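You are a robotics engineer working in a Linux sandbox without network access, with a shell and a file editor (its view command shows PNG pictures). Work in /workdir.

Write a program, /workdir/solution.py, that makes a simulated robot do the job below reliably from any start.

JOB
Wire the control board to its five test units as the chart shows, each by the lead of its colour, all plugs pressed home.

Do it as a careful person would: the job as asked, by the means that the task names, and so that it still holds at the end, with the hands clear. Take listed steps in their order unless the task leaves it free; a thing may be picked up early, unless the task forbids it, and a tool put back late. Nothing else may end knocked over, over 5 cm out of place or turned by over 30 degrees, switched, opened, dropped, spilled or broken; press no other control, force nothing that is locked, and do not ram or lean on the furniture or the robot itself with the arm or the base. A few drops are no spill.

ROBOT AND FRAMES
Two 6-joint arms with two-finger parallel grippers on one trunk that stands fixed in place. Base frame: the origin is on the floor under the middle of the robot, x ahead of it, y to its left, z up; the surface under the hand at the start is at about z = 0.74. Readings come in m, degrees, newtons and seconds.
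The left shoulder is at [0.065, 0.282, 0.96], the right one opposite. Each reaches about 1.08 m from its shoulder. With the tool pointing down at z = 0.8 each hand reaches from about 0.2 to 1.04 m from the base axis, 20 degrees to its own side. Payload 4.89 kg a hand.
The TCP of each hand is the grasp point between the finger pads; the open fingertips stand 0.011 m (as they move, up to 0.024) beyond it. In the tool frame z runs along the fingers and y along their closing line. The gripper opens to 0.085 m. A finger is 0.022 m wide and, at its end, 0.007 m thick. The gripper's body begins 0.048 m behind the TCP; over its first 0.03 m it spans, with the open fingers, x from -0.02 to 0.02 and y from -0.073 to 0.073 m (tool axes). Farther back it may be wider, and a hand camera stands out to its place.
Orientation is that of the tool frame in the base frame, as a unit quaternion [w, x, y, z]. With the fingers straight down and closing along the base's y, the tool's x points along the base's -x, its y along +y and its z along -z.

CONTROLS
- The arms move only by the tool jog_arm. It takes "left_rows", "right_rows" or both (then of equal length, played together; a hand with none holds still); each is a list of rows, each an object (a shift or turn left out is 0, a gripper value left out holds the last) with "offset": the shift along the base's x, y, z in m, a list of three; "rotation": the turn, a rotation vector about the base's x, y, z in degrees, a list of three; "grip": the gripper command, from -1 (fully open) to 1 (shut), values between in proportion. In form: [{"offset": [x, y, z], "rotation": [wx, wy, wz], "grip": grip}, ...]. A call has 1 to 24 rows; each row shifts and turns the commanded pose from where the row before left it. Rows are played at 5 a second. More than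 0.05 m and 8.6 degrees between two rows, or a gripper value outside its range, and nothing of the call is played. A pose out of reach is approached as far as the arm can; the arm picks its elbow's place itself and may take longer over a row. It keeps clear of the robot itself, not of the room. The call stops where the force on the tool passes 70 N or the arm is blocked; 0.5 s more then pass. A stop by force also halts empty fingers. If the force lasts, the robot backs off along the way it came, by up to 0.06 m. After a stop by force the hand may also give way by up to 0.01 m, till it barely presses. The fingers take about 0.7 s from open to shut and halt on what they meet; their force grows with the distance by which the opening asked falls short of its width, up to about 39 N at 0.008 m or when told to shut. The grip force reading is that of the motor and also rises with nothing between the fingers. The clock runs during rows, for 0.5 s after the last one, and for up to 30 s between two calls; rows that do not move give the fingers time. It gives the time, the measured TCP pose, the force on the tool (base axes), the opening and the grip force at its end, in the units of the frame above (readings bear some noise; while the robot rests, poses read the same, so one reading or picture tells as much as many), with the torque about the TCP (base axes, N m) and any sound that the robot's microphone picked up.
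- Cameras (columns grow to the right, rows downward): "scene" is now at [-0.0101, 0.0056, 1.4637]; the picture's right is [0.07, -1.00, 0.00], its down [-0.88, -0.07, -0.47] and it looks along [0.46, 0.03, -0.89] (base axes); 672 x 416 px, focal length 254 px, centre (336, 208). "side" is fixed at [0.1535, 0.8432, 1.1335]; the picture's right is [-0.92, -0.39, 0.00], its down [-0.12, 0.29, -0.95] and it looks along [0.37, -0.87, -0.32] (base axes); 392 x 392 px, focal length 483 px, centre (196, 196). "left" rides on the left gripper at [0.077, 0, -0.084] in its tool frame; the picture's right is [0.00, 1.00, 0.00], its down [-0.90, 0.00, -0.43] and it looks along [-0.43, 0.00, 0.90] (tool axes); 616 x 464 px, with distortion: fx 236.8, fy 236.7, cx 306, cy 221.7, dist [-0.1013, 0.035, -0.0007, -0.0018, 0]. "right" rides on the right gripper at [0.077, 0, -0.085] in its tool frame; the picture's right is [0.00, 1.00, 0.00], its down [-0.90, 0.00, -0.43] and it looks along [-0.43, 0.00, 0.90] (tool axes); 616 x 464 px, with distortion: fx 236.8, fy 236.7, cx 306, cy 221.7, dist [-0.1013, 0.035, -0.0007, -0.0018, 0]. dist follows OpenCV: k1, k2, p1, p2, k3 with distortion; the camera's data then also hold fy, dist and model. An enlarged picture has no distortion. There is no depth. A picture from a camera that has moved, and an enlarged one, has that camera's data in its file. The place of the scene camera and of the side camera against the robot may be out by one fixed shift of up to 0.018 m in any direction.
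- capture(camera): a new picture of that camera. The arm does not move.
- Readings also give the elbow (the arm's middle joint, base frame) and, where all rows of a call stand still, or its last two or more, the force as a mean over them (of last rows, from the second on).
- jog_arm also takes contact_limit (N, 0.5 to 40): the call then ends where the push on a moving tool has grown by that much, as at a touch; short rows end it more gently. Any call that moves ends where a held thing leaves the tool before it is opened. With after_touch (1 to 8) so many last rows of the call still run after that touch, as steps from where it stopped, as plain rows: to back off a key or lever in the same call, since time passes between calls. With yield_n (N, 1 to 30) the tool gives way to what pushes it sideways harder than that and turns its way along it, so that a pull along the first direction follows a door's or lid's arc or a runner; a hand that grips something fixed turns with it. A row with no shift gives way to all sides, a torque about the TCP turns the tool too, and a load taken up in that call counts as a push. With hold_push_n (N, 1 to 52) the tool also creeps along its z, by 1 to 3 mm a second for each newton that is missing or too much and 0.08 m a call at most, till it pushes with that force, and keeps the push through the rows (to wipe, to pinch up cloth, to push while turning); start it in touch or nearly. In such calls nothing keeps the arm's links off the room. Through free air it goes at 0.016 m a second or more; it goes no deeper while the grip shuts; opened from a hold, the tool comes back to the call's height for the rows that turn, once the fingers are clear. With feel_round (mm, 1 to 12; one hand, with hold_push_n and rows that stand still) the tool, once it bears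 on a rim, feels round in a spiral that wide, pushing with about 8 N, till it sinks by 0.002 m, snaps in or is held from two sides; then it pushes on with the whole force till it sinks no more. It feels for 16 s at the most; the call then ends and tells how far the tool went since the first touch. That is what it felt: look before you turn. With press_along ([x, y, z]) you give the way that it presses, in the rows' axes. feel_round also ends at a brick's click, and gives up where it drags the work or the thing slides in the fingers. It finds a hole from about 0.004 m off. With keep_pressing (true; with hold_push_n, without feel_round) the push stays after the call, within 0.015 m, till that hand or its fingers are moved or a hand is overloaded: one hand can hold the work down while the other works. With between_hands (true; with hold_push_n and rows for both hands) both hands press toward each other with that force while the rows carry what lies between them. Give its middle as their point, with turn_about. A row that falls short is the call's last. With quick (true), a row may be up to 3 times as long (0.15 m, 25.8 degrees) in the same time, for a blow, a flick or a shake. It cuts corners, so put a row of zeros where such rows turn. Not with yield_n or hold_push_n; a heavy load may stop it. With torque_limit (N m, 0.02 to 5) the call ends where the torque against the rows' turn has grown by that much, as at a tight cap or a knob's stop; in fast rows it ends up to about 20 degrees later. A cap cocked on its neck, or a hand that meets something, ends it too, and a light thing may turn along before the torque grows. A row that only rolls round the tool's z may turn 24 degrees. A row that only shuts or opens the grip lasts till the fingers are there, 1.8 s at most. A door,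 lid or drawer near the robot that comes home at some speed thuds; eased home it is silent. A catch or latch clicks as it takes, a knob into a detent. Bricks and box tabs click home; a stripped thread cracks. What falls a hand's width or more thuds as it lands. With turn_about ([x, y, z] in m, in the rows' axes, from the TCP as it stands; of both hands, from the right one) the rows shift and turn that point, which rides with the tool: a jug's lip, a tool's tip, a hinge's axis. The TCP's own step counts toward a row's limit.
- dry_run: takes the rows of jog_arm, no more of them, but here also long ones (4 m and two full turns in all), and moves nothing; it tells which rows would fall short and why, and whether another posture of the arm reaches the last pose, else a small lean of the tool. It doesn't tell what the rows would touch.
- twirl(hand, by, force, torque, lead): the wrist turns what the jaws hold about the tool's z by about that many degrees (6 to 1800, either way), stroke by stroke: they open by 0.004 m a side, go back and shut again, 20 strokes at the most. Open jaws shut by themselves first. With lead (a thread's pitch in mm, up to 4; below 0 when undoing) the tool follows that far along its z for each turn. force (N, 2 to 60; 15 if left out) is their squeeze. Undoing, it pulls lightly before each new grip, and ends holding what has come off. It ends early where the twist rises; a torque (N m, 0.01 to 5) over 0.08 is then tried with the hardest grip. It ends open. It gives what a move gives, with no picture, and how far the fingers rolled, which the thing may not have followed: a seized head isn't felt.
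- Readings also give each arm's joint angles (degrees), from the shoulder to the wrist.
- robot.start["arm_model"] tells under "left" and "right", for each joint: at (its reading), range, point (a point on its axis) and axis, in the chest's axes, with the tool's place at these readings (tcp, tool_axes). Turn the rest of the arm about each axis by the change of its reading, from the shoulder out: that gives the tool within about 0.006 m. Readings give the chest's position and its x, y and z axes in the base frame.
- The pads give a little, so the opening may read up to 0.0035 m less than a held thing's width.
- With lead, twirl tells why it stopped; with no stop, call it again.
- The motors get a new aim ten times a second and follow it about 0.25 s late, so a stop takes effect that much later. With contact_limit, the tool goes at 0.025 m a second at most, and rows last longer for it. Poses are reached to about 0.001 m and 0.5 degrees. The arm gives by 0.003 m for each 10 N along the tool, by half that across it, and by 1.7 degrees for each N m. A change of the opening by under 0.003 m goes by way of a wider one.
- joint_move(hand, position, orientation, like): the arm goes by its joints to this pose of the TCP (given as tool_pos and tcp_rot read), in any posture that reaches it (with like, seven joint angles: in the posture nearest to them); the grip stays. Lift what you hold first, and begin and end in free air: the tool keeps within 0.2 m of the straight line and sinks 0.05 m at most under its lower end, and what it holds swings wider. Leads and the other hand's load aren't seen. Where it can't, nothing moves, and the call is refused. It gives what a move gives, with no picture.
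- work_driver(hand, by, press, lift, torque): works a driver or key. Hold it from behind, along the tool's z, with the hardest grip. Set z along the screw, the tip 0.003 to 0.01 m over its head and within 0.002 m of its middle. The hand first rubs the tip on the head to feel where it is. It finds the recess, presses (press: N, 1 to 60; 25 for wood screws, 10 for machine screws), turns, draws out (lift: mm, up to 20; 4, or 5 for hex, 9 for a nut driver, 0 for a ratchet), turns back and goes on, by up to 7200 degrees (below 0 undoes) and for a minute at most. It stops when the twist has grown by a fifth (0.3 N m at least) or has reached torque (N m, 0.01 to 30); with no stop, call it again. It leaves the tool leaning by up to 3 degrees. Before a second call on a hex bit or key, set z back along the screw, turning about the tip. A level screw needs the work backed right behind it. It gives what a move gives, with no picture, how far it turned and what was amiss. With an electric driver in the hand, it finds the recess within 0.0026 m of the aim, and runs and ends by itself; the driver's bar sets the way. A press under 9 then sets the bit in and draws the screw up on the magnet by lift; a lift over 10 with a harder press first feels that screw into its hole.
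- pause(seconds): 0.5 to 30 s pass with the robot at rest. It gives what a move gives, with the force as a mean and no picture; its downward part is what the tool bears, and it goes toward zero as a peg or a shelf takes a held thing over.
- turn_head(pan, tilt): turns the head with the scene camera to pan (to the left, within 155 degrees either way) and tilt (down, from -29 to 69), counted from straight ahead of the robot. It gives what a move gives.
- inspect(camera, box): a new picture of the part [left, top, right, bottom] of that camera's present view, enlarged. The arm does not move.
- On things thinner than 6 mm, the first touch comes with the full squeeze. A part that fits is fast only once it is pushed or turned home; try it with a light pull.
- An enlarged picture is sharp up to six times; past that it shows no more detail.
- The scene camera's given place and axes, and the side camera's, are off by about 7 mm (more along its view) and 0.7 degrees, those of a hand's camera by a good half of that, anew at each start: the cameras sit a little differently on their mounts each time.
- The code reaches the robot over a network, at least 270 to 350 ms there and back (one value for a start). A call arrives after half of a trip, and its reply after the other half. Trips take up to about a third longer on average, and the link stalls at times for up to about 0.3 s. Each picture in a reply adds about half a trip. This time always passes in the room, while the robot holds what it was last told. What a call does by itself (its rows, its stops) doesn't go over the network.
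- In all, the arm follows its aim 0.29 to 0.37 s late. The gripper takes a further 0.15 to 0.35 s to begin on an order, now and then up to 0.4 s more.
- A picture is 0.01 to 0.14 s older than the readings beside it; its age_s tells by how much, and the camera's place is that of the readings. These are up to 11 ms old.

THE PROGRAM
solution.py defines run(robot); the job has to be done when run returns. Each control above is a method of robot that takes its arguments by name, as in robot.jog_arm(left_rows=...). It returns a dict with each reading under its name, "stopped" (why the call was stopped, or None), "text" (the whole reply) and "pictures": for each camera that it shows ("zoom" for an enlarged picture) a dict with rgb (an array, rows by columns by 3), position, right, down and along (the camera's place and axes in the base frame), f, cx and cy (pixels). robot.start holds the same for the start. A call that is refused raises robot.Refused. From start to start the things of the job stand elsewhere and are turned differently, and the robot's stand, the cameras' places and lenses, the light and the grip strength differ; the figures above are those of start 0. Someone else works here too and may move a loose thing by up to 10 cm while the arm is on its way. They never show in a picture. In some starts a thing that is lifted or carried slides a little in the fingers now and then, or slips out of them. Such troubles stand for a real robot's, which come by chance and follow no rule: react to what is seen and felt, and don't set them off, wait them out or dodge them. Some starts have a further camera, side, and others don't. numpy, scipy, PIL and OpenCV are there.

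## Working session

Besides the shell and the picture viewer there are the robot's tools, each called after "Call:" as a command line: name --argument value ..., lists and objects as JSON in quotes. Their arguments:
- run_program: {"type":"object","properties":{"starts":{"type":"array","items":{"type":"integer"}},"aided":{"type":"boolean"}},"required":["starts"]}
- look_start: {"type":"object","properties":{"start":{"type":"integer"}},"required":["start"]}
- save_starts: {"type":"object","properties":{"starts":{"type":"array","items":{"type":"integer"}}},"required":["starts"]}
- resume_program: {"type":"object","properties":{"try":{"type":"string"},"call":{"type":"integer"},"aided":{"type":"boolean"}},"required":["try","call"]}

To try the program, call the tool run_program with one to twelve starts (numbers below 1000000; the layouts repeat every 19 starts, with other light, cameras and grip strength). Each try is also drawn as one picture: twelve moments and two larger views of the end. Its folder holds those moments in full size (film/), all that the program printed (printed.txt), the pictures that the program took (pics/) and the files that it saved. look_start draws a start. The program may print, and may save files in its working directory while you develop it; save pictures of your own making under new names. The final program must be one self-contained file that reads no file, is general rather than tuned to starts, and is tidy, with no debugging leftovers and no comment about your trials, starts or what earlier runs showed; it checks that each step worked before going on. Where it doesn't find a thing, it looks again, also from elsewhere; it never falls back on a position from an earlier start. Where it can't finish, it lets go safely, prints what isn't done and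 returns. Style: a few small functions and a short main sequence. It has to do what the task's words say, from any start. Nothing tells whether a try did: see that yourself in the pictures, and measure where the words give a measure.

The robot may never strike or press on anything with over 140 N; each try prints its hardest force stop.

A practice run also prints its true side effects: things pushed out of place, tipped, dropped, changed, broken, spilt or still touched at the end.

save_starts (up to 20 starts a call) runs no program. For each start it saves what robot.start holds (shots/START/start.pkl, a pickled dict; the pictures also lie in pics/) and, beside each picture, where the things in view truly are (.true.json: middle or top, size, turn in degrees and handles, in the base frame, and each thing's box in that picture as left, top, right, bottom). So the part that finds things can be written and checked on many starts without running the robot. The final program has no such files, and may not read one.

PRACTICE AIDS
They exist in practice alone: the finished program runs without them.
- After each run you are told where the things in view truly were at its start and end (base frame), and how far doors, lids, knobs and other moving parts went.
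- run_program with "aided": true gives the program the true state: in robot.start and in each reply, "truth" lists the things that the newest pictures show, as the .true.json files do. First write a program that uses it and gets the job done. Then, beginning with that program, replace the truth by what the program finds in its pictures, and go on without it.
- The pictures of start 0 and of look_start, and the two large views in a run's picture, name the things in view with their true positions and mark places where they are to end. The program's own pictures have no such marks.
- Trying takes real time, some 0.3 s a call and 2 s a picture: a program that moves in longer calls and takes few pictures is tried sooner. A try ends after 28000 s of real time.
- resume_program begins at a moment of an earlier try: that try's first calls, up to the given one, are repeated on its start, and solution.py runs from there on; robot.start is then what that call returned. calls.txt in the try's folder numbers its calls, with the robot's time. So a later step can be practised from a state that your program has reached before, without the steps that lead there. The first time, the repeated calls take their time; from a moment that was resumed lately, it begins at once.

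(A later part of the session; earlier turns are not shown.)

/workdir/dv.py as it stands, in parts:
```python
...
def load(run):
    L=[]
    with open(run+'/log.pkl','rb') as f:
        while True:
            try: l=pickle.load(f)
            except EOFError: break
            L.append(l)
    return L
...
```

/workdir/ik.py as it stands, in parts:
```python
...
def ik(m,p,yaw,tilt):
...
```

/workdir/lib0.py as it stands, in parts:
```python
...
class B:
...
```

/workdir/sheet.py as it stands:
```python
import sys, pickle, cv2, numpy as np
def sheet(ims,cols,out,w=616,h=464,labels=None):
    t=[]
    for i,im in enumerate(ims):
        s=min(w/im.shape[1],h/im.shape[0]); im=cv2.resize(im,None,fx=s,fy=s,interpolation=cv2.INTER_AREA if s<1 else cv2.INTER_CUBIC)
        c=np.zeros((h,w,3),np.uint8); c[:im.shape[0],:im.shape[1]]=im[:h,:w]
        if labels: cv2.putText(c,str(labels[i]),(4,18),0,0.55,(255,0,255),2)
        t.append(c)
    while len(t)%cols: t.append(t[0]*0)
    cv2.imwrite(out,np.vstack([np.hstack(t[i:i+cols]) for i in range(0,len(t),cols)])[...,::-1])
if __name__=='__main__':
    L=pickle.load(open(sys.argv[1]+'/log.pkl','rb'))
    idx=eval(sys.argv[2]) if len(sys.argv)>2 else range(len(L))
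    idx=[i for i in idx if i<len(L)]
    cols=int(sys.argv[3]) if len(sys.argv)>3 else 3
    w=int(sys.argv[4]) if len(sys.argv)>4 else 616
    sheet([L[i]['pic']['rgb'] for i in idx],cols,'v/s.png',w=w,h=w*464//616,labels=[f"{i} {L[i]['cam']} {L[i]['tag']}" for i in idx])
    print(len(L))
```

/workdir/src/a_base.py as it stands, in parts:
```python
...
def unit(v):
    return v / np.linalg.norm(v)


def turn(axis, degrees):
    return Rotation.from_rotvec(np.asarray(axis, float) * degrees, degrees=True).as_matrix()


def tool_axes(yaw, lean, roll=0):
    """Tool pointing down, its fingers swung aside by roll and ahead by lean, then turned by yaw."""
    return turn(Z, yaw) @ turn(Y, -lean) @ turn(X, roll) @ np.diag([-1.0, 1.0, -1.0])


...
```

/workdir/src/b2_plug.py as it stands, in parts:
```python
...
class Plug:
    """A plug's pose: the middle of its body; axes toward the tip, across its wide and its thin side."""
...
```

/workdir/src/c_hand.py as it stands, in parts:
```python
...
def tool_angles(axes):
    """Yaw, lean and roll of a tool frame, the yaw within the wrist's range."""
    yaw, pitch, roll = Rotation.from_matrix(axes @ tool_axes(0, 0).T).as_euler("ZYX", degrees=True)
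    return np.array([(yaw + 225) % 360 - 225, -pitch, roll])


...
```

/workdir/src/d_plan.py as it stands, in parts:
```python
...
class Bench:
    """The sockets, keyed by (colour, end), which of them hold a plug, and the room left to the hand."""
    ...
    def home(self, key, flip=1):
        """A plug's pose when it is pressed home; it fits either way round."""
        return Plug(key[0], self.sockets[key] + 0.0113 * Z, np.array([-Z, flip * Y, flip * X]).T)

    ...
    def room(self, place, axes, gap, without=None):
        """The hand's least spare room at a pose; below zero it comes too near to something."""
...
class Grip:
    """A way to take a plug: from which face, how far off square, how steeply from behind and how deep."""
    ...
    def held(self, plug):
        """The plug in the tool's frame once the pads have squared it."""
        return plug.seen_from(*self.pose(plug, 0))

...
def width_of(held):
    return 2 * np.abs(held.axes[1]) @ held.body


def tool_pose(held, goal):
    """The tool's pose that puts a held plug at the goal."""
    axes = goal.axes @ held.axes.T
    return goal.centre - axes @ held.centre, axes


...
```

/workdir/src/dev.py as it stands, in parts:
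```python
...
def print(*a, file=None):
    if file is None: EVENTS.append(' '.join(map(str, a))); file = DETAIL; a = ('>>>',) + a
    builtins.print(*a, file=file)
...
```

View /workdir/start0/pics/000_scene.png

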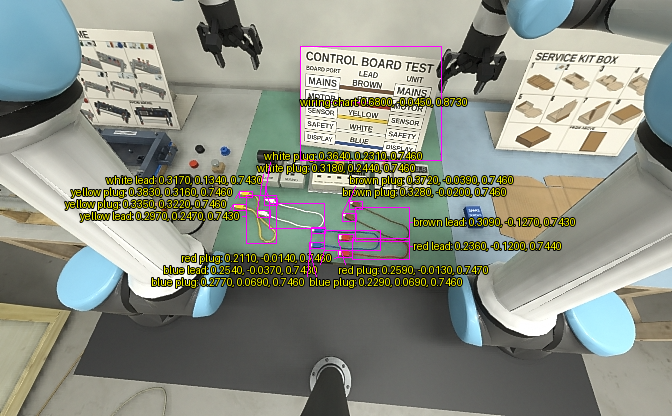

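```bash
cd /workdir; ls runs/010_start3; cat ev.py plan.py seat.py dv.py; ls runs/010_start3/film; nproc
```

```text
calls.txt
detail.txt
film
film.png
log.pkl
pics
printed.txt
res.pkl
solution.py
wiring.pkl
import sys,re
# condensed event list: python3 ev.py RUN [from to]
run=sys.argv[1]; a=int(sys.argv[2]) if len(sys.argv)>2 else 0; b=int(sys.argv[3]) if len(sys.argv)>3 else 10**9
n=0; out=[]; pic=0; t=0
for l in open(f'runs/{run}/detail.txt'):
    l=l.rstrip()
    m=re.match(r'  #(\d+) (.*)',l)
    if m:
        n=int(m[1]); r=m[2]
        if r.startswith('pic'): pic=int(r.split()[1])
        if not a<=n<=b: continue
        h=re.search(r'heard: (.*?)( stopped|$)',r)
        if h and h[1]!='snap': out.append(f'<{h[1]}#{n}>')
        if 'stopped in' in r and 'feel_round' not in r and 'contact_limit' not in r: out.append(f'<STOP#{n} {r[r.index("stopped in"):][:90]}>')
        continue
    if not a<=n<=b: continue
    l=re.sub(r' cpu [\d.]+','',l); l=re.sub(r'(\d\.\d{3})\d',r'\1',l); l=re.sub(r'(?<!\d)0\.(?=\d)','.',l); l=re.sub(r' +',' ',l).replace('[ ','[').replace('. ',' ').replace('.]',']')
    if l.startswith('= plug_spots'): out.append(f'\n#{n}')
    elif l.startswith('= fit_plug'):
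        q=float(re.search(r' q(-?[\d.]+)',l)[1]); e=re.search(r'ERR \[(.*?)\]',l); e=max(abs(float(x)) for x in e[1].split()) if e else 99
        out.append('x' if q<0.55 and e>12 else f'| p{pic}'+l[10:l.index(' q')]+f' q{q} e{e:.0f}')
    elif l.startswith('= plan_grip'): out.append(re.sub(r"Grip|'| |\(\w+,(?= [pu])",'',l[11:].replace("'",'')).replace('(','').replace(')',''))
    elif l.startswith('= fit_again'): out.append(f'| ag{pic}'+re.sub(r' ERR.*','',l[l.index(' q'):]))
    elif l.startswith('= fit_held'): out.append(f'| held{pic}'+l[l.index(' q'):].replace(' ERR ','').replace(' dtilt ','t'))
    elif l.startswith('= press_in'): out.append('in:'+l.split()[2])
    elif l.startswith('= standing'): out.append(f'p{pic}'+l[14:40])
    elif l.startswith(('>>>','lay_down','unplug','check_seated')): out.append('>>'+l.split(': ')[-1][:34] if l[0]=='>' else l.split()[0].upper())
print(' '.join(out))
from off import *
# plan views (robot at the bottom) from the overview pairs: python3 plan.py RUN first count
run=sys.argv[1]; L=load('runs/'+run); wiring,W=pickle.load(open(f'runs/{run}/wiring.pkl','rb')); B=Bench(wiring)
ims=[];lab=[];i=0;last=-9
a=int(sys.argv[2]); cnt=int(sys.argv[3]); seen=None
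while i<len(L)-1 and len(ims)<cnt:
    if L[i]['tag'].startswith('plug_spots') and L[i+1]['tag'].startswith('plug_spots'):
        P=L[i]['r']['left_tool_pos']
        if L[i]['n']>=a and abs(P[1]-B.middle)<0.03 and P[0]<B.row:
            g=plan_grid(np.array([B.row-0.1,B.middle,0.75]),0.2,0.42,0.0013); im=np.zeros(g.shape,np.float32)
            for j in (i,i+1):
                v=view(L[j],W); m=v.sees(g)&((g[...,1]-P[1])*(1 if j>i else -1)>-0.001); im[m]=v.sample(g)[m]
            ims.append(np.uint8(np.clip(im*190,0,255))); lab.append(f"#{L[i]['n']} {L[i]['tag'][11:]}")
        i+=2
    else: i+=1
sheet(ims,3,'v/s.png',w=647,h=309,labels=lab)
from off import *
import re
for run in sys.argv[1:]:
    L=load('runs/'+run); wiring,W=pickle.load(open(f'runs/{run}/wiring.pkl','rb')); B=Bench(wiring); state={}; out=[]; bad=[]
    for i,l in enumerate(L):
        for k,s in B.sockets.items():
            for t in l['truth'] or []:
                if t['name']==k[0]+' plug' and np.linalg.norm((t['centre']-s)[:2])<0.004 and t['centre'][2]<0.797 and t['tilt']<15:
                    z=t['centre'][2]; st='ok' if z<0.7895 else f'{z}'
                    if state.get(k,'ok')!=st: out.append(f"{k[0][:2]}-{k[1][0]}:{st}@{l['n']}")
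                    state[k]=st
    print(run,' '.join(out)[:500])
import pickle, cv2, numpy as np, sys
from sheet import sheet
def load(run):
    L=[]
    with open(run+'/log.pkl','rb') as f:
        while True:
            try: l=pickle.load(f)
            except EOFError: break
            L.append(l)
    return L
def pic(l):
    p=dict(l['pic']); p['rgb']=cv2.imdecode(p['rgb'],1); return p
if __name__=='__main__':
    L=load('runs/'+sys.argv[1]); q=sys.argv[2]
    idx=eval(q) if q[0] in '[r(' and q[-1] in '])' else [i for i,l in enumerate(L) if any(l['tag'].startswith(k) for k in q.split(','))]
    idx=[i for i in idx if i<len(L)]
    cols=int(sys.argv[3]) if len(sys.argv)>3 else 4; w=int(sys.argv[4]) if len(sys.argv)>4 else 460
    sheet([pic(L[i])['rgb'] for i in idx],cols,'v/s.png',w=w,h=w*3//4,labels=[f"{i} {L[i]['tag']}" for i in idx]); print(len(L),idx)
00_0s.png
01_48s.png
02_142s.png
03_225s.png
04_359s.png
05_686s.png
06_850s.png
07_1164s.png
08_1435s.png
09_1764s.png
10_2413s.png
11_2632s.png
2
```

View /workdir/runs/010_start3/film.png

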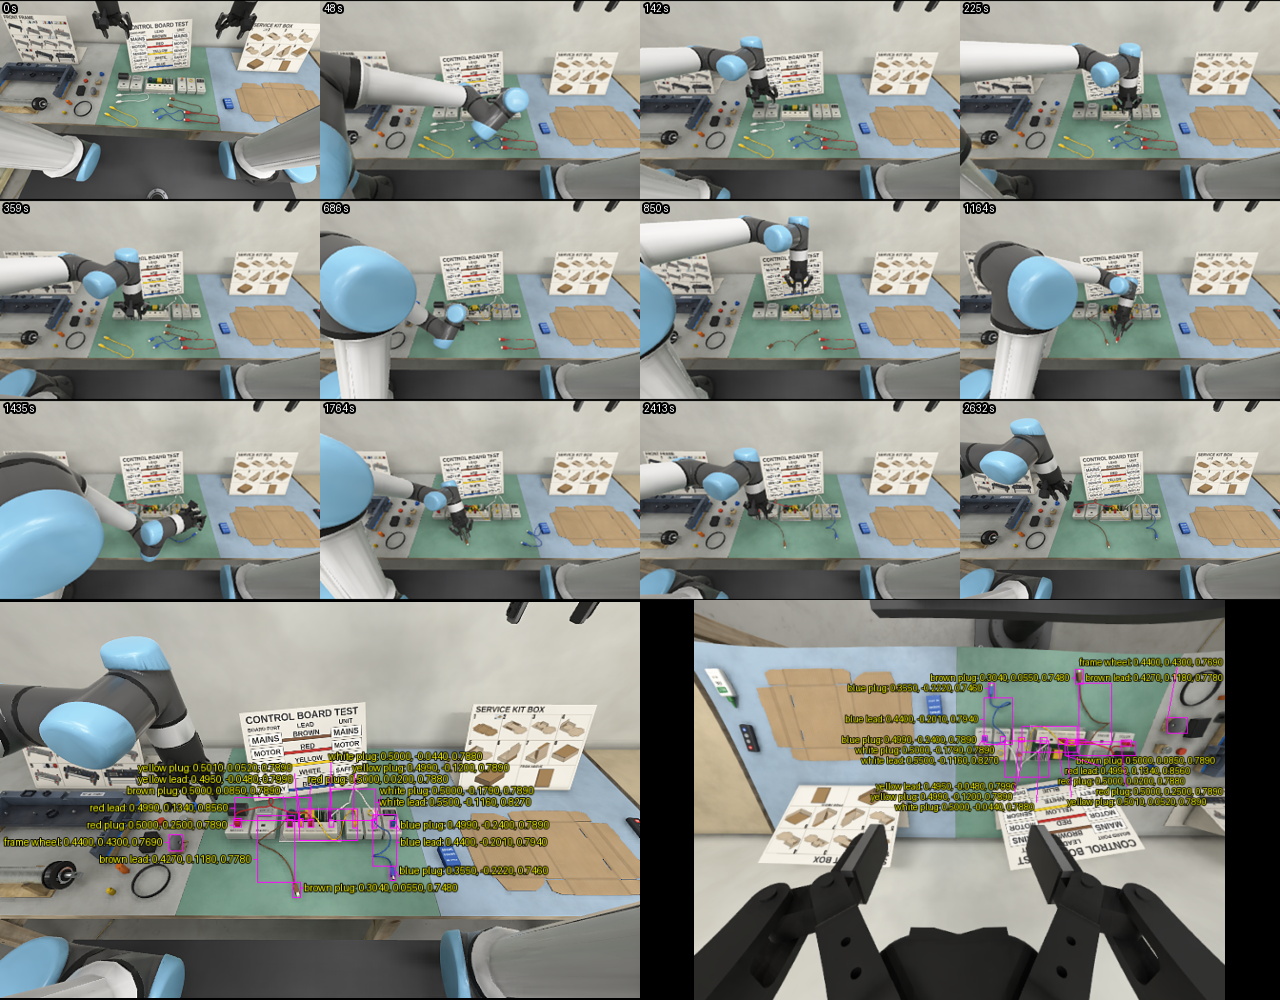

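```bash
cd /workdir; python3 ev.py 010_start3 0 700; echo; python3 ev.py 010_start7 0 700
```

```text
#31 x x x x x 
#55 x x x x 
#74 
#77 | p39 white[.385 .262 .746][103 -0 9] q0.8 e0 0,-8,44,.005,unit | ag40 q1.13 | held41 q1.00[-.1 .3 -.2]t2 in:True 
#105 x x x x | p53 white[.416 .007 .746][122 -0 -84] q0.83 e0 None | ag54 q1.05 LAY_DOWN >>the plug had to be laid elsewhere  
#141 x | p60 white[.329 -.183 .752][-151 2 82] q0.55 e1 x | p64 white[.329 -.183 .753][-151 -0 78] q0.82 e3 270,16,37,.011,port | ag65 q.88 | held66 q.36[-.1 .9 3.1]t-1 in:True 
#179 | p70 blue[.295 .009 .745][124 -4 -2] q0.93 e1 0,0,37,.003,unit | ag71 q1.09 | held72 q1.05[.1 -.3 -3.4]t3 in:True 
#209 | p76 blue[.362 -.031 .751][146 9 50] q0.96 e1 270,8,44,.002,port | ag77 q.33 | held78 q.99[.1 -.1 -1.7]t5 in:True 
#239 | p82 yellow[.296 .312 .746][68 -1 -3] q0.94 e0 0,0,37,.003,unit | ag83 q1.10 | held84 q.97[.9 -.1 -5.3]t2 in:True 
#265 | p88 yellow[.42 .074 .746][101 -0 7] q0.95 e1 None | ag89 q1.27 LAY_DOWN >>the plug had to be laid elsewhere  
#288 | p93 yellow[.305 -.145 .759][168 5 -36] q0.79 e0 180,8,37,.011,port | ag94 q.09 >>the plug has moved 
#301 | p98 yellow[.305 -.145 .758][170 8 -36] q0.82 e0 180,16,44,.011,port | ag99 q.56 | held100 q1.12[-1.6 .2 5.1]t-11 <snap hardest press of base, trunk or arm so far: 73 N#327> in:True 
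#333 | p104 brown[.376 -.056 .746][74 0 -2] q1.05 e1 0,0,37,.005,port | ag105 q1.23 | held106 q1.09[-.5 0 .7]t0 <snap hardest press of base, trunk or arm so far: 73 N#354> in:True 
#360 | p110 brown[.439 .013 .750][-106 14 84] q0.9 e1 None UNPLUG <pop hardest press of base, trunk or arm so far: 73 N#370> LAY_DOWN >>no plug was found that can be take 
#379 | p114 brown[.371 -.146 .746][-84 -2 -3] q1.19 e1 0,0,31,.003,port | ag115 q1.26 >>something is in the fingers' way 
#395 | p119 brown[.315 .108 .750][131 -1 -64] q1.27 e0 270,-32,37,.006,port | ag120 q1.18 | held121 q.94[.4 0 -3.8]t3 LAY_DOWN >>the plug did not go in 
#421 | p125 brown[.380 -.105 .748][-63 -1 89] q0.89 e0 270,8,37,.003,port | ag126 q1.03 >>something is in the fingers' way 
#440 | p130 brown[.293 .151 .749][131 -1 -62] q1.26 e0 270,-24,37,.006,port | ag131 q1.16 | held132 q.94[-.3 -1 -5.9]t3 <snap hardest press of base, trunk or arm so far: 78 N stops so far: 1#461> in:True 
#467 | p136 brown[.388 -.086 .748][-100 -2 -88] q0.98 e1 None | ag137 q1.20 >>the plug has moved 
#479 | p141 brown[.388 -.085 .747][-100 -2 -88] q0.97 e1 None | ag142 q1.03 LAY_DOWN >>the plug had to be laid elsewhere  
#501 | p146 brown[.298 .079 .748][-162 3 -90] q0.9 e1 None | ag147 q.89 LAY_DOWN >>the plug had to be laid elsewhere  
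#524 | p151 brown[.315 .099 .748][-165 2 -90] q0.85 e1 None | ag152 q1.32 LAY_DOWN >>the plug had to be laid elsewhere  
#544 | p156 red[.285 -.146 .746 ][86 -2 4] q1.19 e0 0,0,37,.003,port | ag157 q1.29 | held158 q1.11[-.6 .3 .2]t0 <snap hardest press of base, trunk or arm so far: 78 N stops so far: 1#567> in:True 
#573 | p162 red[.357 -.094 .749][-154 6 -90] q1.14 e1 None | ag163 q1.28 LAY_DOWN >>the plug had to be laid elsewhere  
#595 | p167 red[.332 .003 .748][160 1 -89] q0.92 e1 270,0,44,.002,unit | ag168 q1.24 | held169 q1.07[-.1 .3 -2 ]t3 <snap hardest press of base, trunk or arm so far: 78 N stops so far: 1#617> in:True CHECK_SEATED p170 (-.000000000000000449, .6 p171 (-.0009999999999995595, . p172 (-.000000000000000229, .6 p173 (-.0009999999999995595, . p174 (.0, .0742811453247654)  p175 (.002000000000000018, .17 p176 (.0009999999999995595, .0 p177 (-.0009999999999997797, . p178 (.0009999999999997797, .5 p179 (-.0009999999999997797, . p180 (.0009999999999997797, .3 
#646 | p184 blue[.500 -.010 .789][87 20 -3] q0.25 e2 x x x 
#666 
#669 
#672 | p198 blue[.500 -.011 .789][89 20 -5] q0.21 e2 x UNPLUG <pop hardest press of base, trunk or arm so far: 78 N stops so far: 1#687> LAY_DOWN <pop hardest press of base, trunk or arm so far: 78 N stops so far: 1#689> <thud hardest press of base, trunk or arm so far: 78 N stops so far: 1#692> >>no plug was found that can be take 
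#695 x


#31 x x x x x 
#54 x x x x x 
#78 x x x x 
#98 x x | p53 white[.343 .171 .745 ][83 -3 5] q0.91 e1 0,0,37,.002,unit | ag54 q1.03 | held55 q1.00[1 .1 -4.5]t1 in:True 
#136 x x x x x 
#160 x x x | p77 white[.382 .044 .752][98 6 -87] q0.74 e6 270,-8,44,.002,port | ag78 q1.17 | held79 q.61[.4 1.4 1.3]t2 in:True 
#201 | p83 blue[.249 .094 .746][61 1 2] q1.16 e1 0,0,44,.005,unit | ag84 q1.26 >>something is in the fingers' way 
#223 | p88 blue[.293 .079 .747][61 1 3] q1.11 e1 0,0,31,.005,unit | ag89 q1.22 | held90 q1.02[-1.2 .7 1.3]t-0 in:True 
#252 | p94 blue[.291 -.166 .746][139 -1 -89] q0.95 e1 270,-8,44,.002,port | ag95 q1.10 | held96 q.96[.1 -.2 -3.9]t2 in:True 
#282 | p100 yellow[.297 .299 .747][89 0 3] q1.1 e1 0,0,37,.005,unit | ag101 q1.06 | held102 q1.05[.2 -.1 -3.1]t2 in:False | held103 q.98[.6 -.8 -4.5]t2 in:True 
#321 | p107 yellow[.400 .071 .746][91 0 4] q0.99 e1 None UNPLUG <pop#332> LAY_DOWN <thud#337> >>no plug was found that can be take 
#340 | p111 yellow[.308 -.267 .748][-47 -11 -63] q0.87 e2 None | p113 yellow[.308 -.267 .748][-48 -11 -69] q0.85 e2 x 
#367 
#370 
#373 >>no plug was found that can be take 
#385 | p125 yellow[.284 -.207 .742 ][18 -6 8] q1.31 e6 None | p127 yellow[.307 -.266 .754][-48 -9 -69] q0.89 e6 None | ag128 q1.30 LAY_DOWN >>the plug had to be laid elsewhere  
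#447 | p132 yellow[.280 -.211 .749][120 -7 -1] q0.96 e2 0,-8,52,.005,unit | ag133 q1.28 | held134 q1.16[-.9 -.3 -1.1]t13 in:False | held135 q1.16[0 -.1 -2.7]t14 in:False | held136 q1.21[1.3 .2 -5.4]t15 LAY_DOWN >>the plug did not go in 
#500 | p140 yellow[.263 -.103 .747][129 -3 42] q0.88 e1 0,-32,44,.002,unit | ag141 q1.04 | held142 q1.08[.7 .1 -2.9]t1 in:True 
#532 | p146 yellow[.269 -.313 .748][-174 -1 -88] q0.75 e1 270,0,44,.006,port | ag147 q1.11 | held148 q.85[.8 .7 -.1]t1 LAY_DOWN >>the plug did not go in 
#559 | p152 yellow[.263 -.137 .747][165 -3 69] q0.84 e0 270,8,44,.002,port | ag153 q1.17 | held154 q.89[.1 -.4 -2 ]t1 in:True 
#587 | p158 brown[.326 -.040 .747][82 1 1] q1.22 e1 180,0,37,.006,port | ag159 q1.31 | held160 q1.21[.4 -.3 -4.9]t3 in:True 
#617 | p164 brown[.401 -.032 .758][-147 49 37] q0.6 e1 0,0,37,.005,unit | ag165 q1.29 | held166 q1.23[1.6 .5 -5.7]t3 in:True 
#646 | p170 red[.221 -.170 .747][83 0 1] q1.06 e1 0,8,37,.002,port | ag171 q1.29 | held172 q1.17[-.4 -.3 .3]t1 in:True 
#683 | p176 red[.289 -.125 .747][-172 2 1] q1.18 e2 None | ag177 q1.57
```

```bash
cd /workdir; python3 seat.py 010_start0 010_start1 010_start2 010_start3 010_start4 010_start5 010_start6 010_start7; cat ik.py | head -50; cat src/reach.py; cat t17.py; cat sheet.py
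```

```text
010_start0 bl-p:0.791@1494 bl-p:0.79@1823 wh-u:0.79@2001 wh-u:ok@2173 bl-p:ok@2325 re-u:0.79@2714 bl-p:0.79@2831 re-u:ok@3157 re-u:0.79@3167 bl-u:0.793@3217
010_start1 
010_start2 bl-p:0.79@2007 bl-u:0.79@2322 bl-u:ok@2400 bl-p:ok@2492
010_start3 
010_start4 bl-u:0.792@185
010_start5 
010_start6 
010_start7 bl-u:0.791@1024
import pickle, numpy as np, json
from scipy.spatial.transform import Rotation as R
from lib0 import ori
np.set_printoptions(precision=3,suppress=True,linewidth=200)
d=pickle.load(open('shots/0/start.pkl','rb'))
J=[0,1,3,4,5,6]
def fk(m,q):
    Rm=np.eye(3); t=np.array(d['chest position']); pts=[];ax=[]
    for k,j in enumerate(J):
        a=np.array(m['axis'][j]);p=np.array(m['point'][j])
        pts.append(Rm@p+t);ax.append(Rm@a)
        r=R.from_rotvec(a/np.linalg.norm(a)*np.radians(q[k]-m['at'][j])).as_matrix()
        t=t+Rm@(p-r@p); Rm=Rm@r
    return Rm@m['tcp']+t,Rm@np.array(m['tool_axes']).T,np.array(pts),np.array(ax)
def ik(m,p,yaw,tilt):
    q=np.array(m['at'])[J]; p0=np.array(m['tcp'])+d['chest position']
    for s in list(np.linspace(0,1,15))+[1]*6:
        P=p0+(p-p0)*s; Rt=ori(yaw*s,tilt*s).as_matrix()
        t,Rm,pts,ax=fk(m,q)
        e=np.r_[P-t,R.from_matrix(Rt@Rm.T).as_rotvec()]
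        Jm=np.vstack([np.cross(ax,t-pts).T,ax.T])
        q=q+np.degrees(np.linalg.solve(Jm.T@Jm+1e-4*np.eye(6),Jm.T@e))
    t,Rm,pts,ax=fk(m,q)
    rg=np.array(m['range'])[J]
    ok=np.linalg.norm(t-p)<0.002 and (q>rg[:,0]+2).all() and (q<rg[:,1]-2).all()
    return ok,q,pts
if __name__=='__main__':
  for h in('left','right'):
    m=d['arm_model'][h]
    print(h)
    for x in (0.45,0.5):
      for y in (0.28,0.17,0.0,-0.18,-0.29):
        for tilt in (45,35):
            ok,q,pts=ik(m,np.array([x-0.02,y,0.803]),0,tilt); print('ins',x,y,tilt,ok,q.round(),pts[3],pts[5])
    for s in (0,1,6,7,9,13,15,16,2):
        for t in json.load(open(f'shots/{s}/pics/000_scene.true.json'))['things']:
            if t['name'] in('red plug','yellow plug'):
                a=np.radians(t['yaw']+90); p=np.array(t['centre'])+[-0.015*np.cos(a),-0.015*np.sin(a),0.019]
                ok,q,pts=ik(m,p,t['yaw']-90,-45); print(s,t['name'],t['centre'],t['yaw'],ok,q.round(),pts[3],pts[5])
def run(robot):
    import pickle
    out = {}
    for h, o, sg in (('left', 'right', 1), ('right', 'left', -1)):
        r = robot.pause(seconds=0.5)
        for name, goal in ((o, np.array([0.45, -0.33 * sg, 1.36])), (h, np.array([0.48, 0.1 * sg, 0.95]))):
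            d = goal - r[name + '_tool_pos']; n = int(np.linalg.norm(d) / 0.04) + 1
            r = robot.jog_arm(**{name + '_rows': [{'offset': list(d / n)}] * n})
        hand = Hand(robot); hand.reading = {k.replace(h, 'left'): v for k, v in r.items() if k.startswith(h)}
        def ok(p, ax):
            t = robot.dry_run(**{h + '_rows': hand.rows([(hand.place, ax), (p + 0.06 * Z, ax), (p, ax)], 0.25, 40)})['text']
            return '.' if 'fall short' not in t else 'B' if "robot's body" in t else 'O' if 'other arm' in t else 'x'
        lines = []
        for x in (0.45, 0.5):
            for y in (-0.31, -0.21, -0.11, 0.0, 0.12, 0.22, 0.3):
                s = ''
                for yaw in (-135, -90, -45, 0, 45, 90):
                    for phi in (15, 30, 45):
                        ax = tool_axes(yaw, phi)
                        s += ok(np.array([x, y, 0.805]) - 0.02 * turn(Z, yaw) @ X, ax)
                    s += ' '
                lines.append(f'{h} ins {x} {y:5} {s}')
        for x in (0.22, 0.3, 0.38):
            for y in (-0.3, -0.2, -0.05, 0.1, 0.25, 0.38):
                s = ''
                for yaw in (-180, -135, -90, -45, 0, 45, 90):
                    for e in (30, 45, 65):
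                        s += ok(np.array([x, y, 0.765]) + 0.015 * turn(Z, yaw) @ X, tool_axes(yaw, e - 90))
                    s += ' '
                lines.append(f'{h} pick {x} {y:5} {s}')
        open('map.txt', 'a').write('\n'.join(lines) + '\n')
from off import *
ims=[];lab=[]
for s in (0,2,3,4,5,6,7):
    run=f'010_start{s}'; L=load('runs/'+run); wiring,W=pickle.load(open(f'runs/{run}/wiring.pkl','rb')); B=Bench(wiring)
    i=[k for k,l in enumerate(L) if l['tag'].startswith('plug_spots')][0]; P=L[i]['r']['left_tool_pos']
    g=plan_grid(np.array([B.row-0.155,B.middle+0.0,0.745]),0.125,0.33,0.0007); im=np.zeros(g.shape,np.float32)
    for j in (i,i+1):
        v=view(L[j],W); m=v.sees(g)&((g[...,1]-P[1])*(1 if j>i else -1)>-0.001); im[m]=v.sample(g)[m]
    ims.append(np.uint8(np.clip(im*200,0,255))); lab.append(str(s))
sheet(ims,2,'v/s.png',w=943,h=359,labels=lab)
import sys, pickle, cv2, numpy as np
def sheet(ims,cols,out,w=616,h=464,labels=None):
    t=[]
    for i,im in enumerate(ims):
        s=min(w/im.shape[1],h/im.shape[0]); im=cv2.resize(im,None,fx=s,fy=s,interpolation=cv2.INTER_AREA if s<1 else cv2.INTER_CUBIC)
        c=np.zeros((h,w,3),np.uint8); c[:im.shape[0],:im.shape[1]]=im[:h,:w]
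        if labels: cv2.putText(c,str(labels[i]),(4,18),0,0.55,(255,0,255),2)
        t.append(c)
    while len(t)%cols: t.append(t[0]*0)
    cv2.imwrite(out,np.vstack([np.hstack(t[i:i+cols]) for i in range(0,len(t),cols)])[...,::-1])
if __name__=='__main__':
    L=pickle.load(open(sys.argv[1]+'/log.pkl','rb'))
    idx=eval(sys.argv[2]) if len(sys.argv)>2 else range(len(L))
    idx=[i for i in idx if i<len(L)]
    cols=int(sys.argv[3]) if len(sys.argv)>3 else 3
    w=int(sys.argv[4]) if len(sys.argv)>4 else 616
    sheet([L[i]['pic']['rgb'] for i in idx],cols,'v/s.png',w=w,h=w*464//616,labels=[f"{i} {L[i]['cam']} {L[i]['tag']}" for i in idx])
    print(len(L))
```

```bash
cd /workdir; ls shots/0 shots/0/pics; python3 - <<'E'
import json,glob
for s in range(19):
    T={}
    for f in glob.glob(f'shots/{s}/pics/*.true.json'):
        d=json.load(open(f)); d=d if isinstance(d,list) else d.get('things',d)
        for t in d:
            if 'plug' in t['name']:
                c=t.get('centre') or t.get('middle'); T[(t['name'],round(c[0],2),round(c[1],2))]=c
    out=[]
    for col in 'red brown blue white yellow'.split():
        out.append(col[:2]+' '+' '.join(f"{c[0]*100:.0f},{c[1]*100:.0f}"+('^' if c[2]>0.7475 else '') for k,c in sorted(T.items()) if k[0]==col+' plug'))
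    print(s,' | '.join(out))
E
```

```text
shots/0:
pics
start.pkl

shots/0/pics:
000_left.json
000_left.png
000_left.true.json
000_right.json
000_right.png
000_right.true.json
000_scene.json
000_scene.png
000_scene.true.json
000_side.json
000_side.png
000_side.true.json
0 re 21,-1 26,-1 | br 33,-2 37,-4 | bl 23,7 28,7 | wh 32,24 36,23 | ye 34,32 38,32
1 re 24,-19 29,-19 | br 32,-6 36,-6 | bl 23,4 27,7 | wh 32,17 36,17 | ye 29,32 34,33
2 re 24,-7 29,-6 | br 33,0 37,2 | bl 24,13 29,11 | wh 32,21 37,23 | ye 37,38 41,38
3 re 29,-15 33,-15 | br 38,-5 42,-6 | bl 30,1 34,4 | wh 38,26 43,27 | ye 30,31 34,29
4 re 30,-20 34,-18 | br 37,-7 42,-7 | bl 30,-1 34,1 | wh 31,15 36,15 | ye 33,25 37,27
5 re 22,-16 26,-17 | br 34,-9 38,-8 | bl 24,-0 28,-2 | wh 33,16 38,17 | ye 29,32 34,31
6 re 24,-20 29,-20 | br 34,-4 38,-4 | bl 21,5 26,5 | wh 32,10 37,11 | ye 28,32 32,32
7 re 22,-17 27,-18 | br 33,-4 37,-5 | bl 25,9 29,8 | wh 34,17 39,16 | ye 30,30 34,30
8 re 31,-16 35,-17 | br 38,2 43,3 | bl 29,6 33,4 | wh 38,17 43,16 | ye 38,36 42,33
9 re 21,-3 26,-3 | br 32,-9 37,-10 | bl 24,5 29,6 | wh 33,18 38,18 | ye 24,29 29,29
10 re 29,-7 34,-8 | br 38,2 42,3 | bl 29,17 33,15 | wh 38,16 43,15 | ye 39,34 43,32
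11 re 28,-11 33,-12 | br 37,-5 41,-6 | bl 30,6 34,5 | wh 38,22 43,23 | ye 35,30 40,31
12 re 29,-14 34,-15 | br 31,-0 36,-1 | bl 22,0 27,-1 | wh 32,9 37,11 | ye 31,34 36,33
13 re 24,-17 27,-13 | br 33,-10 38,-11 | bl 23,-0 28,-1 | wh 32,18 37,18 | ye 28,34 32,32
14 re 23,-14 27,-15 | br 32,-2 37,-2 | bl 22,8 27,9 | wh 31,17 36,16 | ye 31,30 36,32
15 re 25,-18 29,-20 | br 33,-6 38,-5 | bl 23,3 28,4 | wh 32,10 37,11 | ye 34,27 39,27
16 re 30,-18 35,-18 | br 37,-5 42,-4 | bl 29,3 33,2 | wh 40,19 44,19 | ye 39,34 44,34
17 re 22,-12 27,-12 | br 32,-5 36,-7 | bl 23,-1 27,-4 | wh 32,14 36,16 | ye 32,31 36,29
18 re 29,-15 34,-16 | br 37,-8 42,-7 | bl 28,8 33,8 | wh 39,24 44,24 | ye 28,30 33,28
```

```bash
cd /workdir; python3 dv.py 010_start3 'range(4,13)' 3 600
```

```text
395 [4, 5, 6, 7, 8, 9, 10, 11, 12]
```

View /workdir/v/s.png

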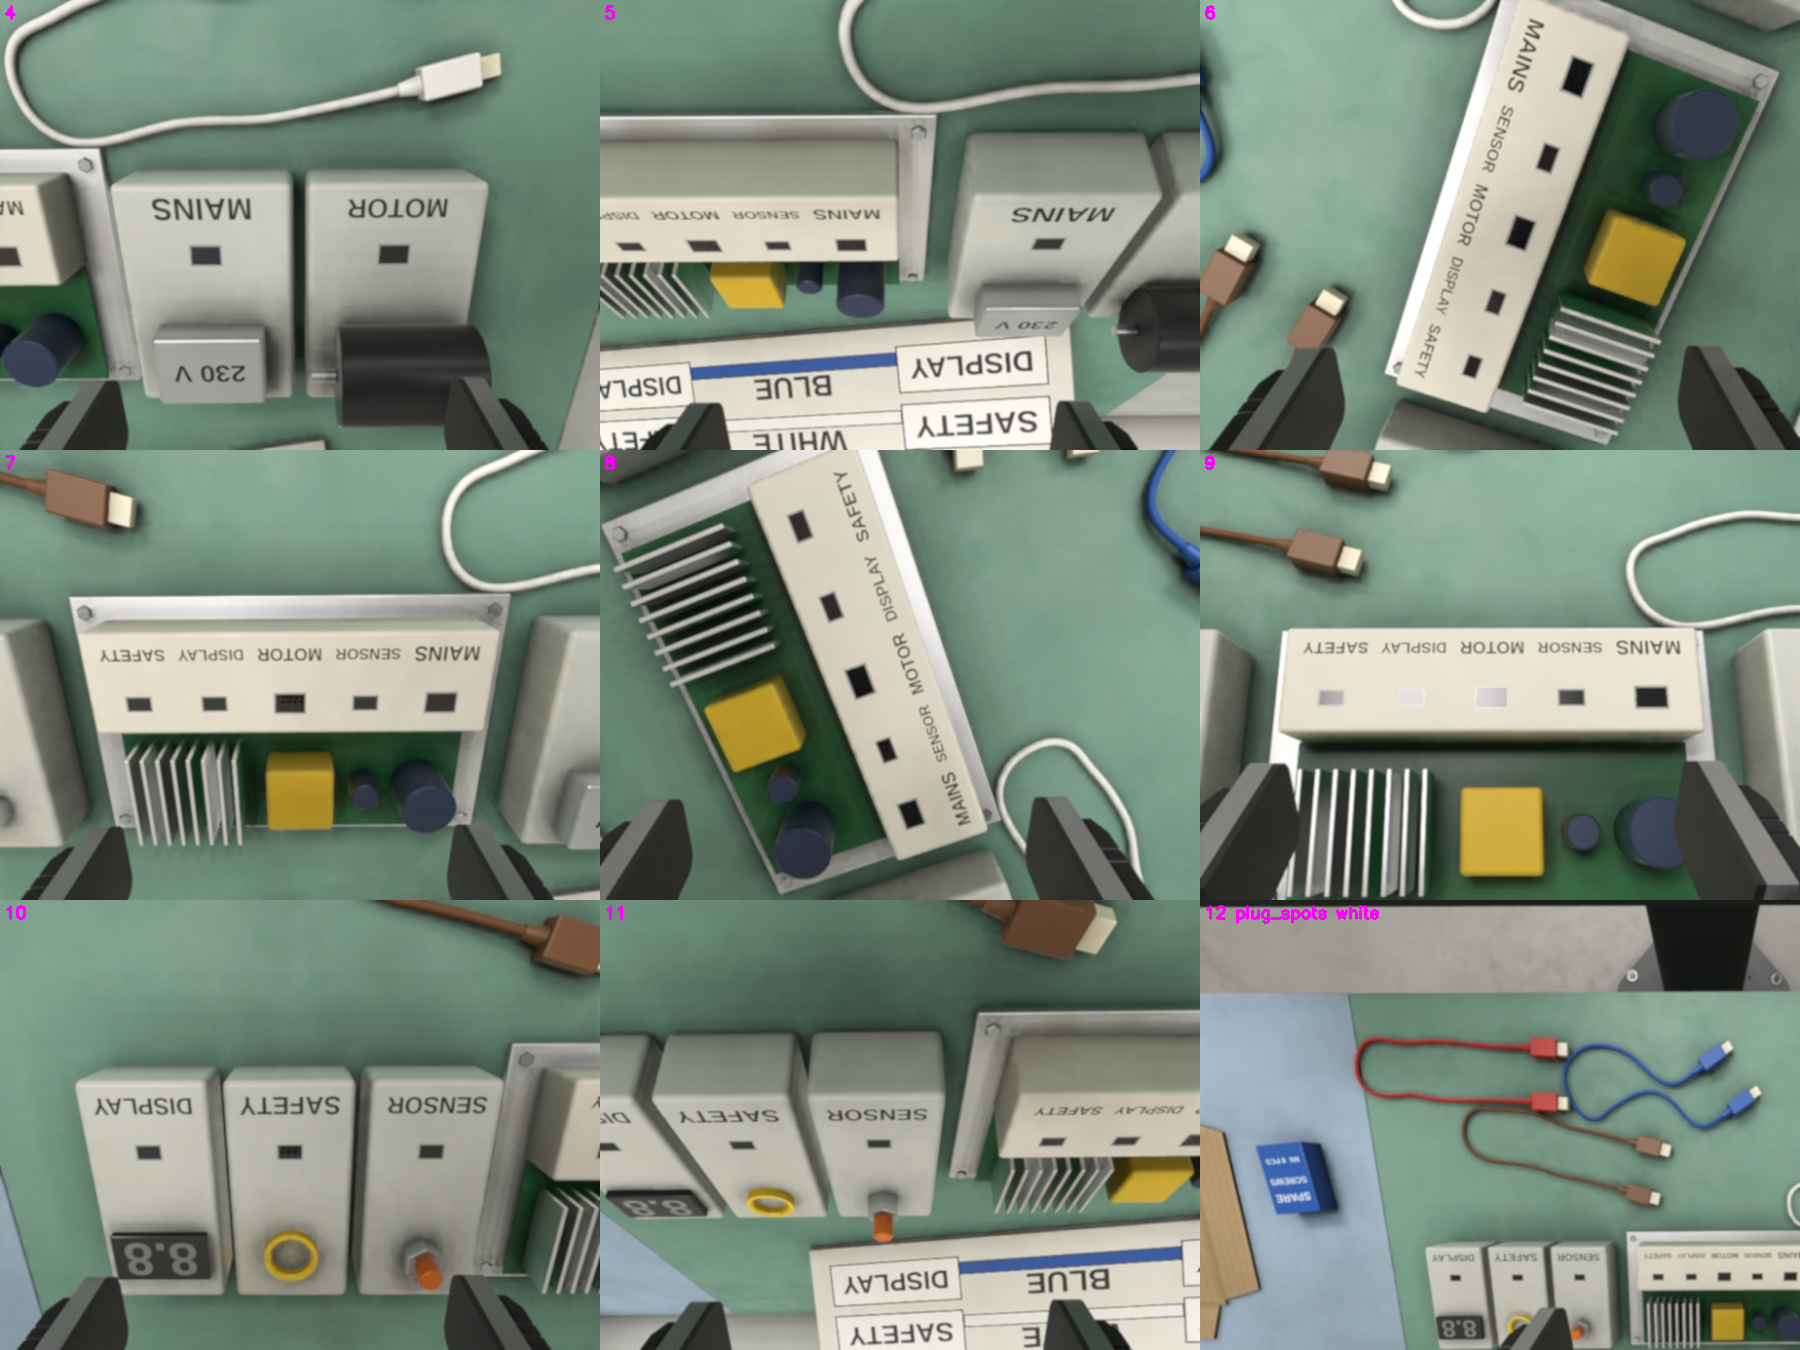

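```bash
cd /workdir; python3 ev.py 010_start4 100 260; awk '/#15[0-9] |#16[0-9] |#17[0-9] |#18[0-6] /' runs/010_start4/detail.txt | grep -v " pic " | cut -c1-230 | tail -32
```

```text
in:True 
#108 | p37 blue[.301 -.001 .748 ][147 -1 18] q1.16 e0 0,-8,37,.002,unit | ag38 q1.22 >>the plug has moved 
#121 | p42 blue[.417 -.186 .751][-161 17 -40] q0.8 e2 270,-32,44,.002,port | ag43 q.96 >>the plug has moved 
#136 | p47 blue[.301 -.001 .748][147 -1 18] q1.18 e0 0,-16,44,.006,unit | ag48 q1.33 | held49 q1.23[-1.2 .3 .9]t0 in:True 
#164 | p53 blue[.432 -.196 .748][-126 -5 69] q1.03 e1 None | ag54 q1.00 LAY_DOWN >>the plug had to be laid elsewhere  
#186 | p58 blue[.398 -.253 .750][-116 -6 -84] q0.72 e1 270,8,44,.003,port | ag59 q.69 >>the plug has moved 
#199 | p63 blue[.398 -.253 .750][-116 -5 -84] q0.77 e1 270,8,44,.003,port | ag64 q.71 LAY_DOWN >>the plug is not square between the 
#224 | p68 blue[.327 -.261 .756][-164 46 -0] q0.52 e1 
#231 x 
#239 
#242 x UNPLUG <pop#253> LAY_DOWN >>no plug was found that can be take
  #151 t=275.9 jog_arm 9 {} [0.3704, -0.2897, 0.8835] [ -0.1 -15.1  -0. ] F [-0.2, -0.7, 0.1] gap 0.0127 
  #154 t=280.8 jog_arm 10 {} [0.4624, -0.2894, 0.8324] [ 0.6 45.4 -0.3] F [1.4, -0.6, -0.3] gap 0.0127 
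  #155 t=283.1 jog_arm 2 {'contact_limit': 7} [0.4829, -0.2912, 0.8161] [ 0.3 45.4 -0.4] F [0.7, -0.5, -0.1] gap 0.0127 
  #156 t=284.5 jog_arm 2 {'contact_limit': 7} [0.4825, -0.2891, 0.815] [-0.4 45.4  0.4] F [-0.8, -0.8, -0.3] gap 0.0127 
  #157 t=285.9 jog_arm 2 {'contact_limit': 7} [0.4826, -0.29, 0.8158] [-0.3 44.9  0.4] F [0.6, 0.3, 0.3] gap 0.0127 
  #158 t=290.0 jog_arm 5 {'hold_push_n': 16, 'feel_round': 6, 'press_along': [0, 0, -1]} [0.4803, -0.2899, 0.8034] [ 0.5 47.2  0. ] F [-0.4, -0.7, 0.2] gap 0.0127 stopped in row 5 (left hand): it sank and bears again, or is held f
  #159 t=292.0 jog_arm 2 {} [0.4803, -0.2899, 0.8034] [ 0.5 47.2  0. ] F [-1.0, 0.0, 0.5] gap 0.0218 
  #160 t=293.9 jog_arm 5 {} [0.4037, -0.2901, 0.8465] [ 0.6 47.2 -0. ] F [0.1, 0.3, 0.2] gap 0.0218 
  #161 t=295.7 jog_arm 4 {} [0.4029, -0.2908, 0.9582] [ 0.5 47.2  0. ] F [-0.3, 0.2, -0.7] gap 0.0218 
  #162 t=298.5 jog_arm 9 {} [0.4596, -0.0526, 1.0203] [  0.1 -14.9  -0.2] F [0.3, 1.2, 0.9] gap 0.0218 
  #165 t=301.6 jog_arm 4 {} [0.485, -0.1053, 0.9581] [  0.  -10.1   0.3] F [0.5, 0.5, 0.3] gap 0.0218 
  #167 t=304.2 jog_arm 6 {} [0.4832, -0.2839, 0.9595] [  0.  -10.1   0.1] F [-0.1, -0.7, -0.2] gap 0.0218 
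  #170 t=311.9 jog_arm 2 {} [0.4834, -0.2837, 0.9595] [  0.  -10.1   0. ] F [0.3, 0.2, -0.1] gap 0.0288 
  #171 t=315.7 jog_arm 14 {} [0.4307, -0.1914, 0.8091] [ 54.2  -5.2 -10.6] F [0.3, 0.3, 0.6] gap 0.0288 
  #173 t=319.5 jog_arm 2 {'contact_limit': 7} [0.4293, -0.1905, 0.781] [ 55.9  -2.2 -13.2] F [0.1, -0.7, 0.1] gap 0.0288 
  #174 t=321.1 jog_arm 2 {'contact_limit': 7} [0.4299, -0.1907, 0.7711] [ 55.9  -2.6 -13.4] F [0.2, -0.1, 3.0] gap 0.0291 
  #175 t=322.5 jog_arm 2 {'contact_limit': 7} [0.4295, -0.1906, 0.7708] [ 55.9  -2.5 -13.5] F [1.2, 2.3, 5.3] gap 0.0289 
  #176 t=323.9 jog_arm 2 {'contact_limit': 7} [0.4292, -0.1906, 0.7704] [ 55.9  -2.3 -13.4] F [0.2, 5.1, 8.2] gap 0.029 
  #177 t=325.9 jog_arm 2 {} [0.4285, -0.1911, 0.7698] [ 55.9  -3.  -13.4] F [-1.7, 0.9, 6.6] gap 0.015 
  #178 t=327.6 jog_arm 4 {} [0.4281, -0.192, 0.8801] [ 55.9  -2.7 -13.2] F [1.0, -0.5, -0.4] gap 0.0144 
  #179 t=329.0 jog_arm 2 {} [0.4284, -0.192, 0.884] [ 55.9  -2.8 -13.3] F [0.6, 0.5, -0.5] gap 0.0144 
  #180 t=332.5 jog_arm 12 {} [0.34, -0.2692, 0.818] [ 0.2  0.3 -0.1] F [6.7, 0.7, 0.8] gap 0.0144 
  #181 t=334.6 jog_arm 3 {'contact_limit': 5} [0.342, -0.2701, 0.7986] [ 0.3  1.  -0.1] F [2.8, 0.9, 0.1] gap 0.0144 stopped in row 2 (left hand): the force on the tool changed by as much as was asked; the commanded pose now lies 
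  #182 t=337.0 jog_arm 2 {} [0.3417, -0.2703, 0.7982] [ 0.3  1.  -0.1] F [0.6, 0.2, 0.0] gap 0.04 
  #183 t=339.3 jog_arm 6 {} [0.3409, -0.2706, 0.9586] [ 0.2  0.9 -0.1] F [0.1, 0.6, 0.6] gap 0.04 
  #184 t=341.9 jog_arm 8 {} [0.4584, -0.05, 1.0194] [  0.2 -15.4   0. ] F [-0.7, 0.5, -0.5] gap 0.04 
```

```bash
cd /workdir; cat > t18.py <<'E'
from off import *
import ik as K
np.set_printoptions(precision=3,suppress=True,linewidth=200)
m=K.d['arm_model']['left']
print(np.array(m['axis']), np.array(m['point']))
for p,yaw,lean in [((0.33,-0.15,0.76),90,-53),((0.33,-0.15,0.76),45,-53),((0.33,-0.15,0.76),0,-53),((0.33,-0.15,0.76),-90,-53),((0.33,0.3,0.76),-90,-53),((0.33,0.3,0.76),-120,-53),((0.33,0.1,0.76),90,-53),((0.33,0.1,0.76),135,-53)]:
    ok,q,pts=K.ik(m,np.array(p),yaw,lean); ax=tool_axes(yaw,lean); z=ax[:,2]; p=np.array(p)
    w=p-0.242*z; out=unit((w-[0.065,0.282,0])*[1,1,0]); r=z@out
    print(p,yaw,ok,pts[3],pts[4],pts[5],'model w2',w,'w1z',round(w[2]-0.1*r/np.hypot(r,z[2]),3))
wiring,W=pickle.load(open('runs/010_start3/wiring.pkl','rb')); B=Bench(wiring)
for filled in (set(),{('red','unit'),('red','port'),('brown','port')}):
  B.filled=filled
  for slant in (25,31,37,44):
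    p=Plug('brown',np.array([0.3,0,0.748]),turn(Z,180)@turn(X,90))
    g=Grip(270,0,slant,0.005); h=g.held(p)
    print(slant,[ (tool_angles(tool_pose(h,B.home(('brown','unit'),f))[1]).round(), round(B.room(*tool_pose(h,B.home(('brown','unit'),f)),width_of(h)+0.007,('brown','unit')),4)) for f in (1,-1)])
E
python3 t18.py
```

```text
[[ 0.     0.    -1.   ]
 [-0.039  0.999  0.   ]
 [ 0.     0.     0.   ]
 [-0.039  0.999  0.   ]
 [ 0.039 -0.999  0.   ]
 [ 0.999  0.039  0.   ]
 [-0.     0.     1.   ]] [[0.06  0.42  0.   ]
 [0.065 0.282 0.   ]
 [0.065 0.282 0.   ]
 [0.149 0.416 0.416]
 [0.524 0.431 0.304]
 [0.529 0.304 0.304]
 [0.629 0.308 0.204]]
[ 0.33 -0.15  0.76] 90 True [0.346 0.191 0.843] [0.268 0.091 0.843] [ 0.33  -0.037  0.845] model w2 [0.33  0.043 0.906] w1z 0.839
[ 0.33 -0.15  0.76] 45 True [0.457 0.146 0.931] [0.386 0.041 0.931] [ 0.41  -0.07   0.845] model w2 [ 0.467 -0.013  0.906] w1z 0.925
[ 0.33 -0.15  0.76] 0 True [ 0.552 -0.008  0.977] [ 0.47  -0.104  0.977] [ 0.443 -0.15   0.845] model w2 [ 0.523 -0.15   0.906] w1z 0.975
[ 0.33 -0.15  0.76] -90 True [ 0.409 -0.225  0.981] [ 0.298 -0.286  0.981] [ 0.33  -0.263  0.845] model w2 [ 0.33  -0.343  0.906] w1z 0.983
[0.33 0.3  0.76] -90 True [0.322 0.258 0.961] [0.258 0.149 0.961] [0.33  0.187 0.845] model w2 [0.33  0.107 0.906] w1z 0.965
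[0.33 0.3  0.76] -120 True [0.226 0.294 0.918] [0.152 0.19  0.918] [0.273 0.202 0.845] model w2 [0.233 0.133 0.906] w1z 0.931
[0.33 0.1  0.76] 90 True [0.227 0.418 0.909] [0.23  0.291 0.909] [0.33  0.213 0.845] model w2 [0.33  0.293 0.906] w1z 0.911
[0.33 0.1  0.76] 135 False [0.17  0.377 0.829] [0.132 0.256 0.829] [0.25  0.18  0.845] model w2 [0.193 0.237 0.906] w1z 0.829
25 [(array([-90.,  25.,   0.]), np.float64(-0.0049)), (array([90., 25.,  0.]), np.float64(-0.0049))]
31 [(array([-90.,  31.,   0.]), np.float64(-0.0019)), (array([90., 31.,  0.]), np.float64(-0.0019))]
37 [(array([-90.,  37.,   0.]), np.float64(-0.0027)), (array([90., 37.,  0.]), np.float64(-0.0027))]
44 [(array([-90.,  44.,   0.]), np.float64(-0.0053)), (array([90., 44.,  0.]), np.float64(-0.0033))]
25 [(array([-90.,  25.,   0.]), np.float64(-0.0049)), (array([90., 25.,  0.]), np.float64(-0.0049))]
31 [(array([-90.,  31.,   0.]), np.float64(-0.0019)), (array([90., 31.,  0.]), np.float64(-0.0019))]
37 [(array([-90.,  37.,   0.]), np.float64(-0.0027)), (array([90., 37.,  0.]), np.float64(-0.0095))]
44 [(array([-90.,  44.,   0.]), np.float64(-0.0053)), (array([90., 44.,  0.]), np.float64(-0.0105))]
```

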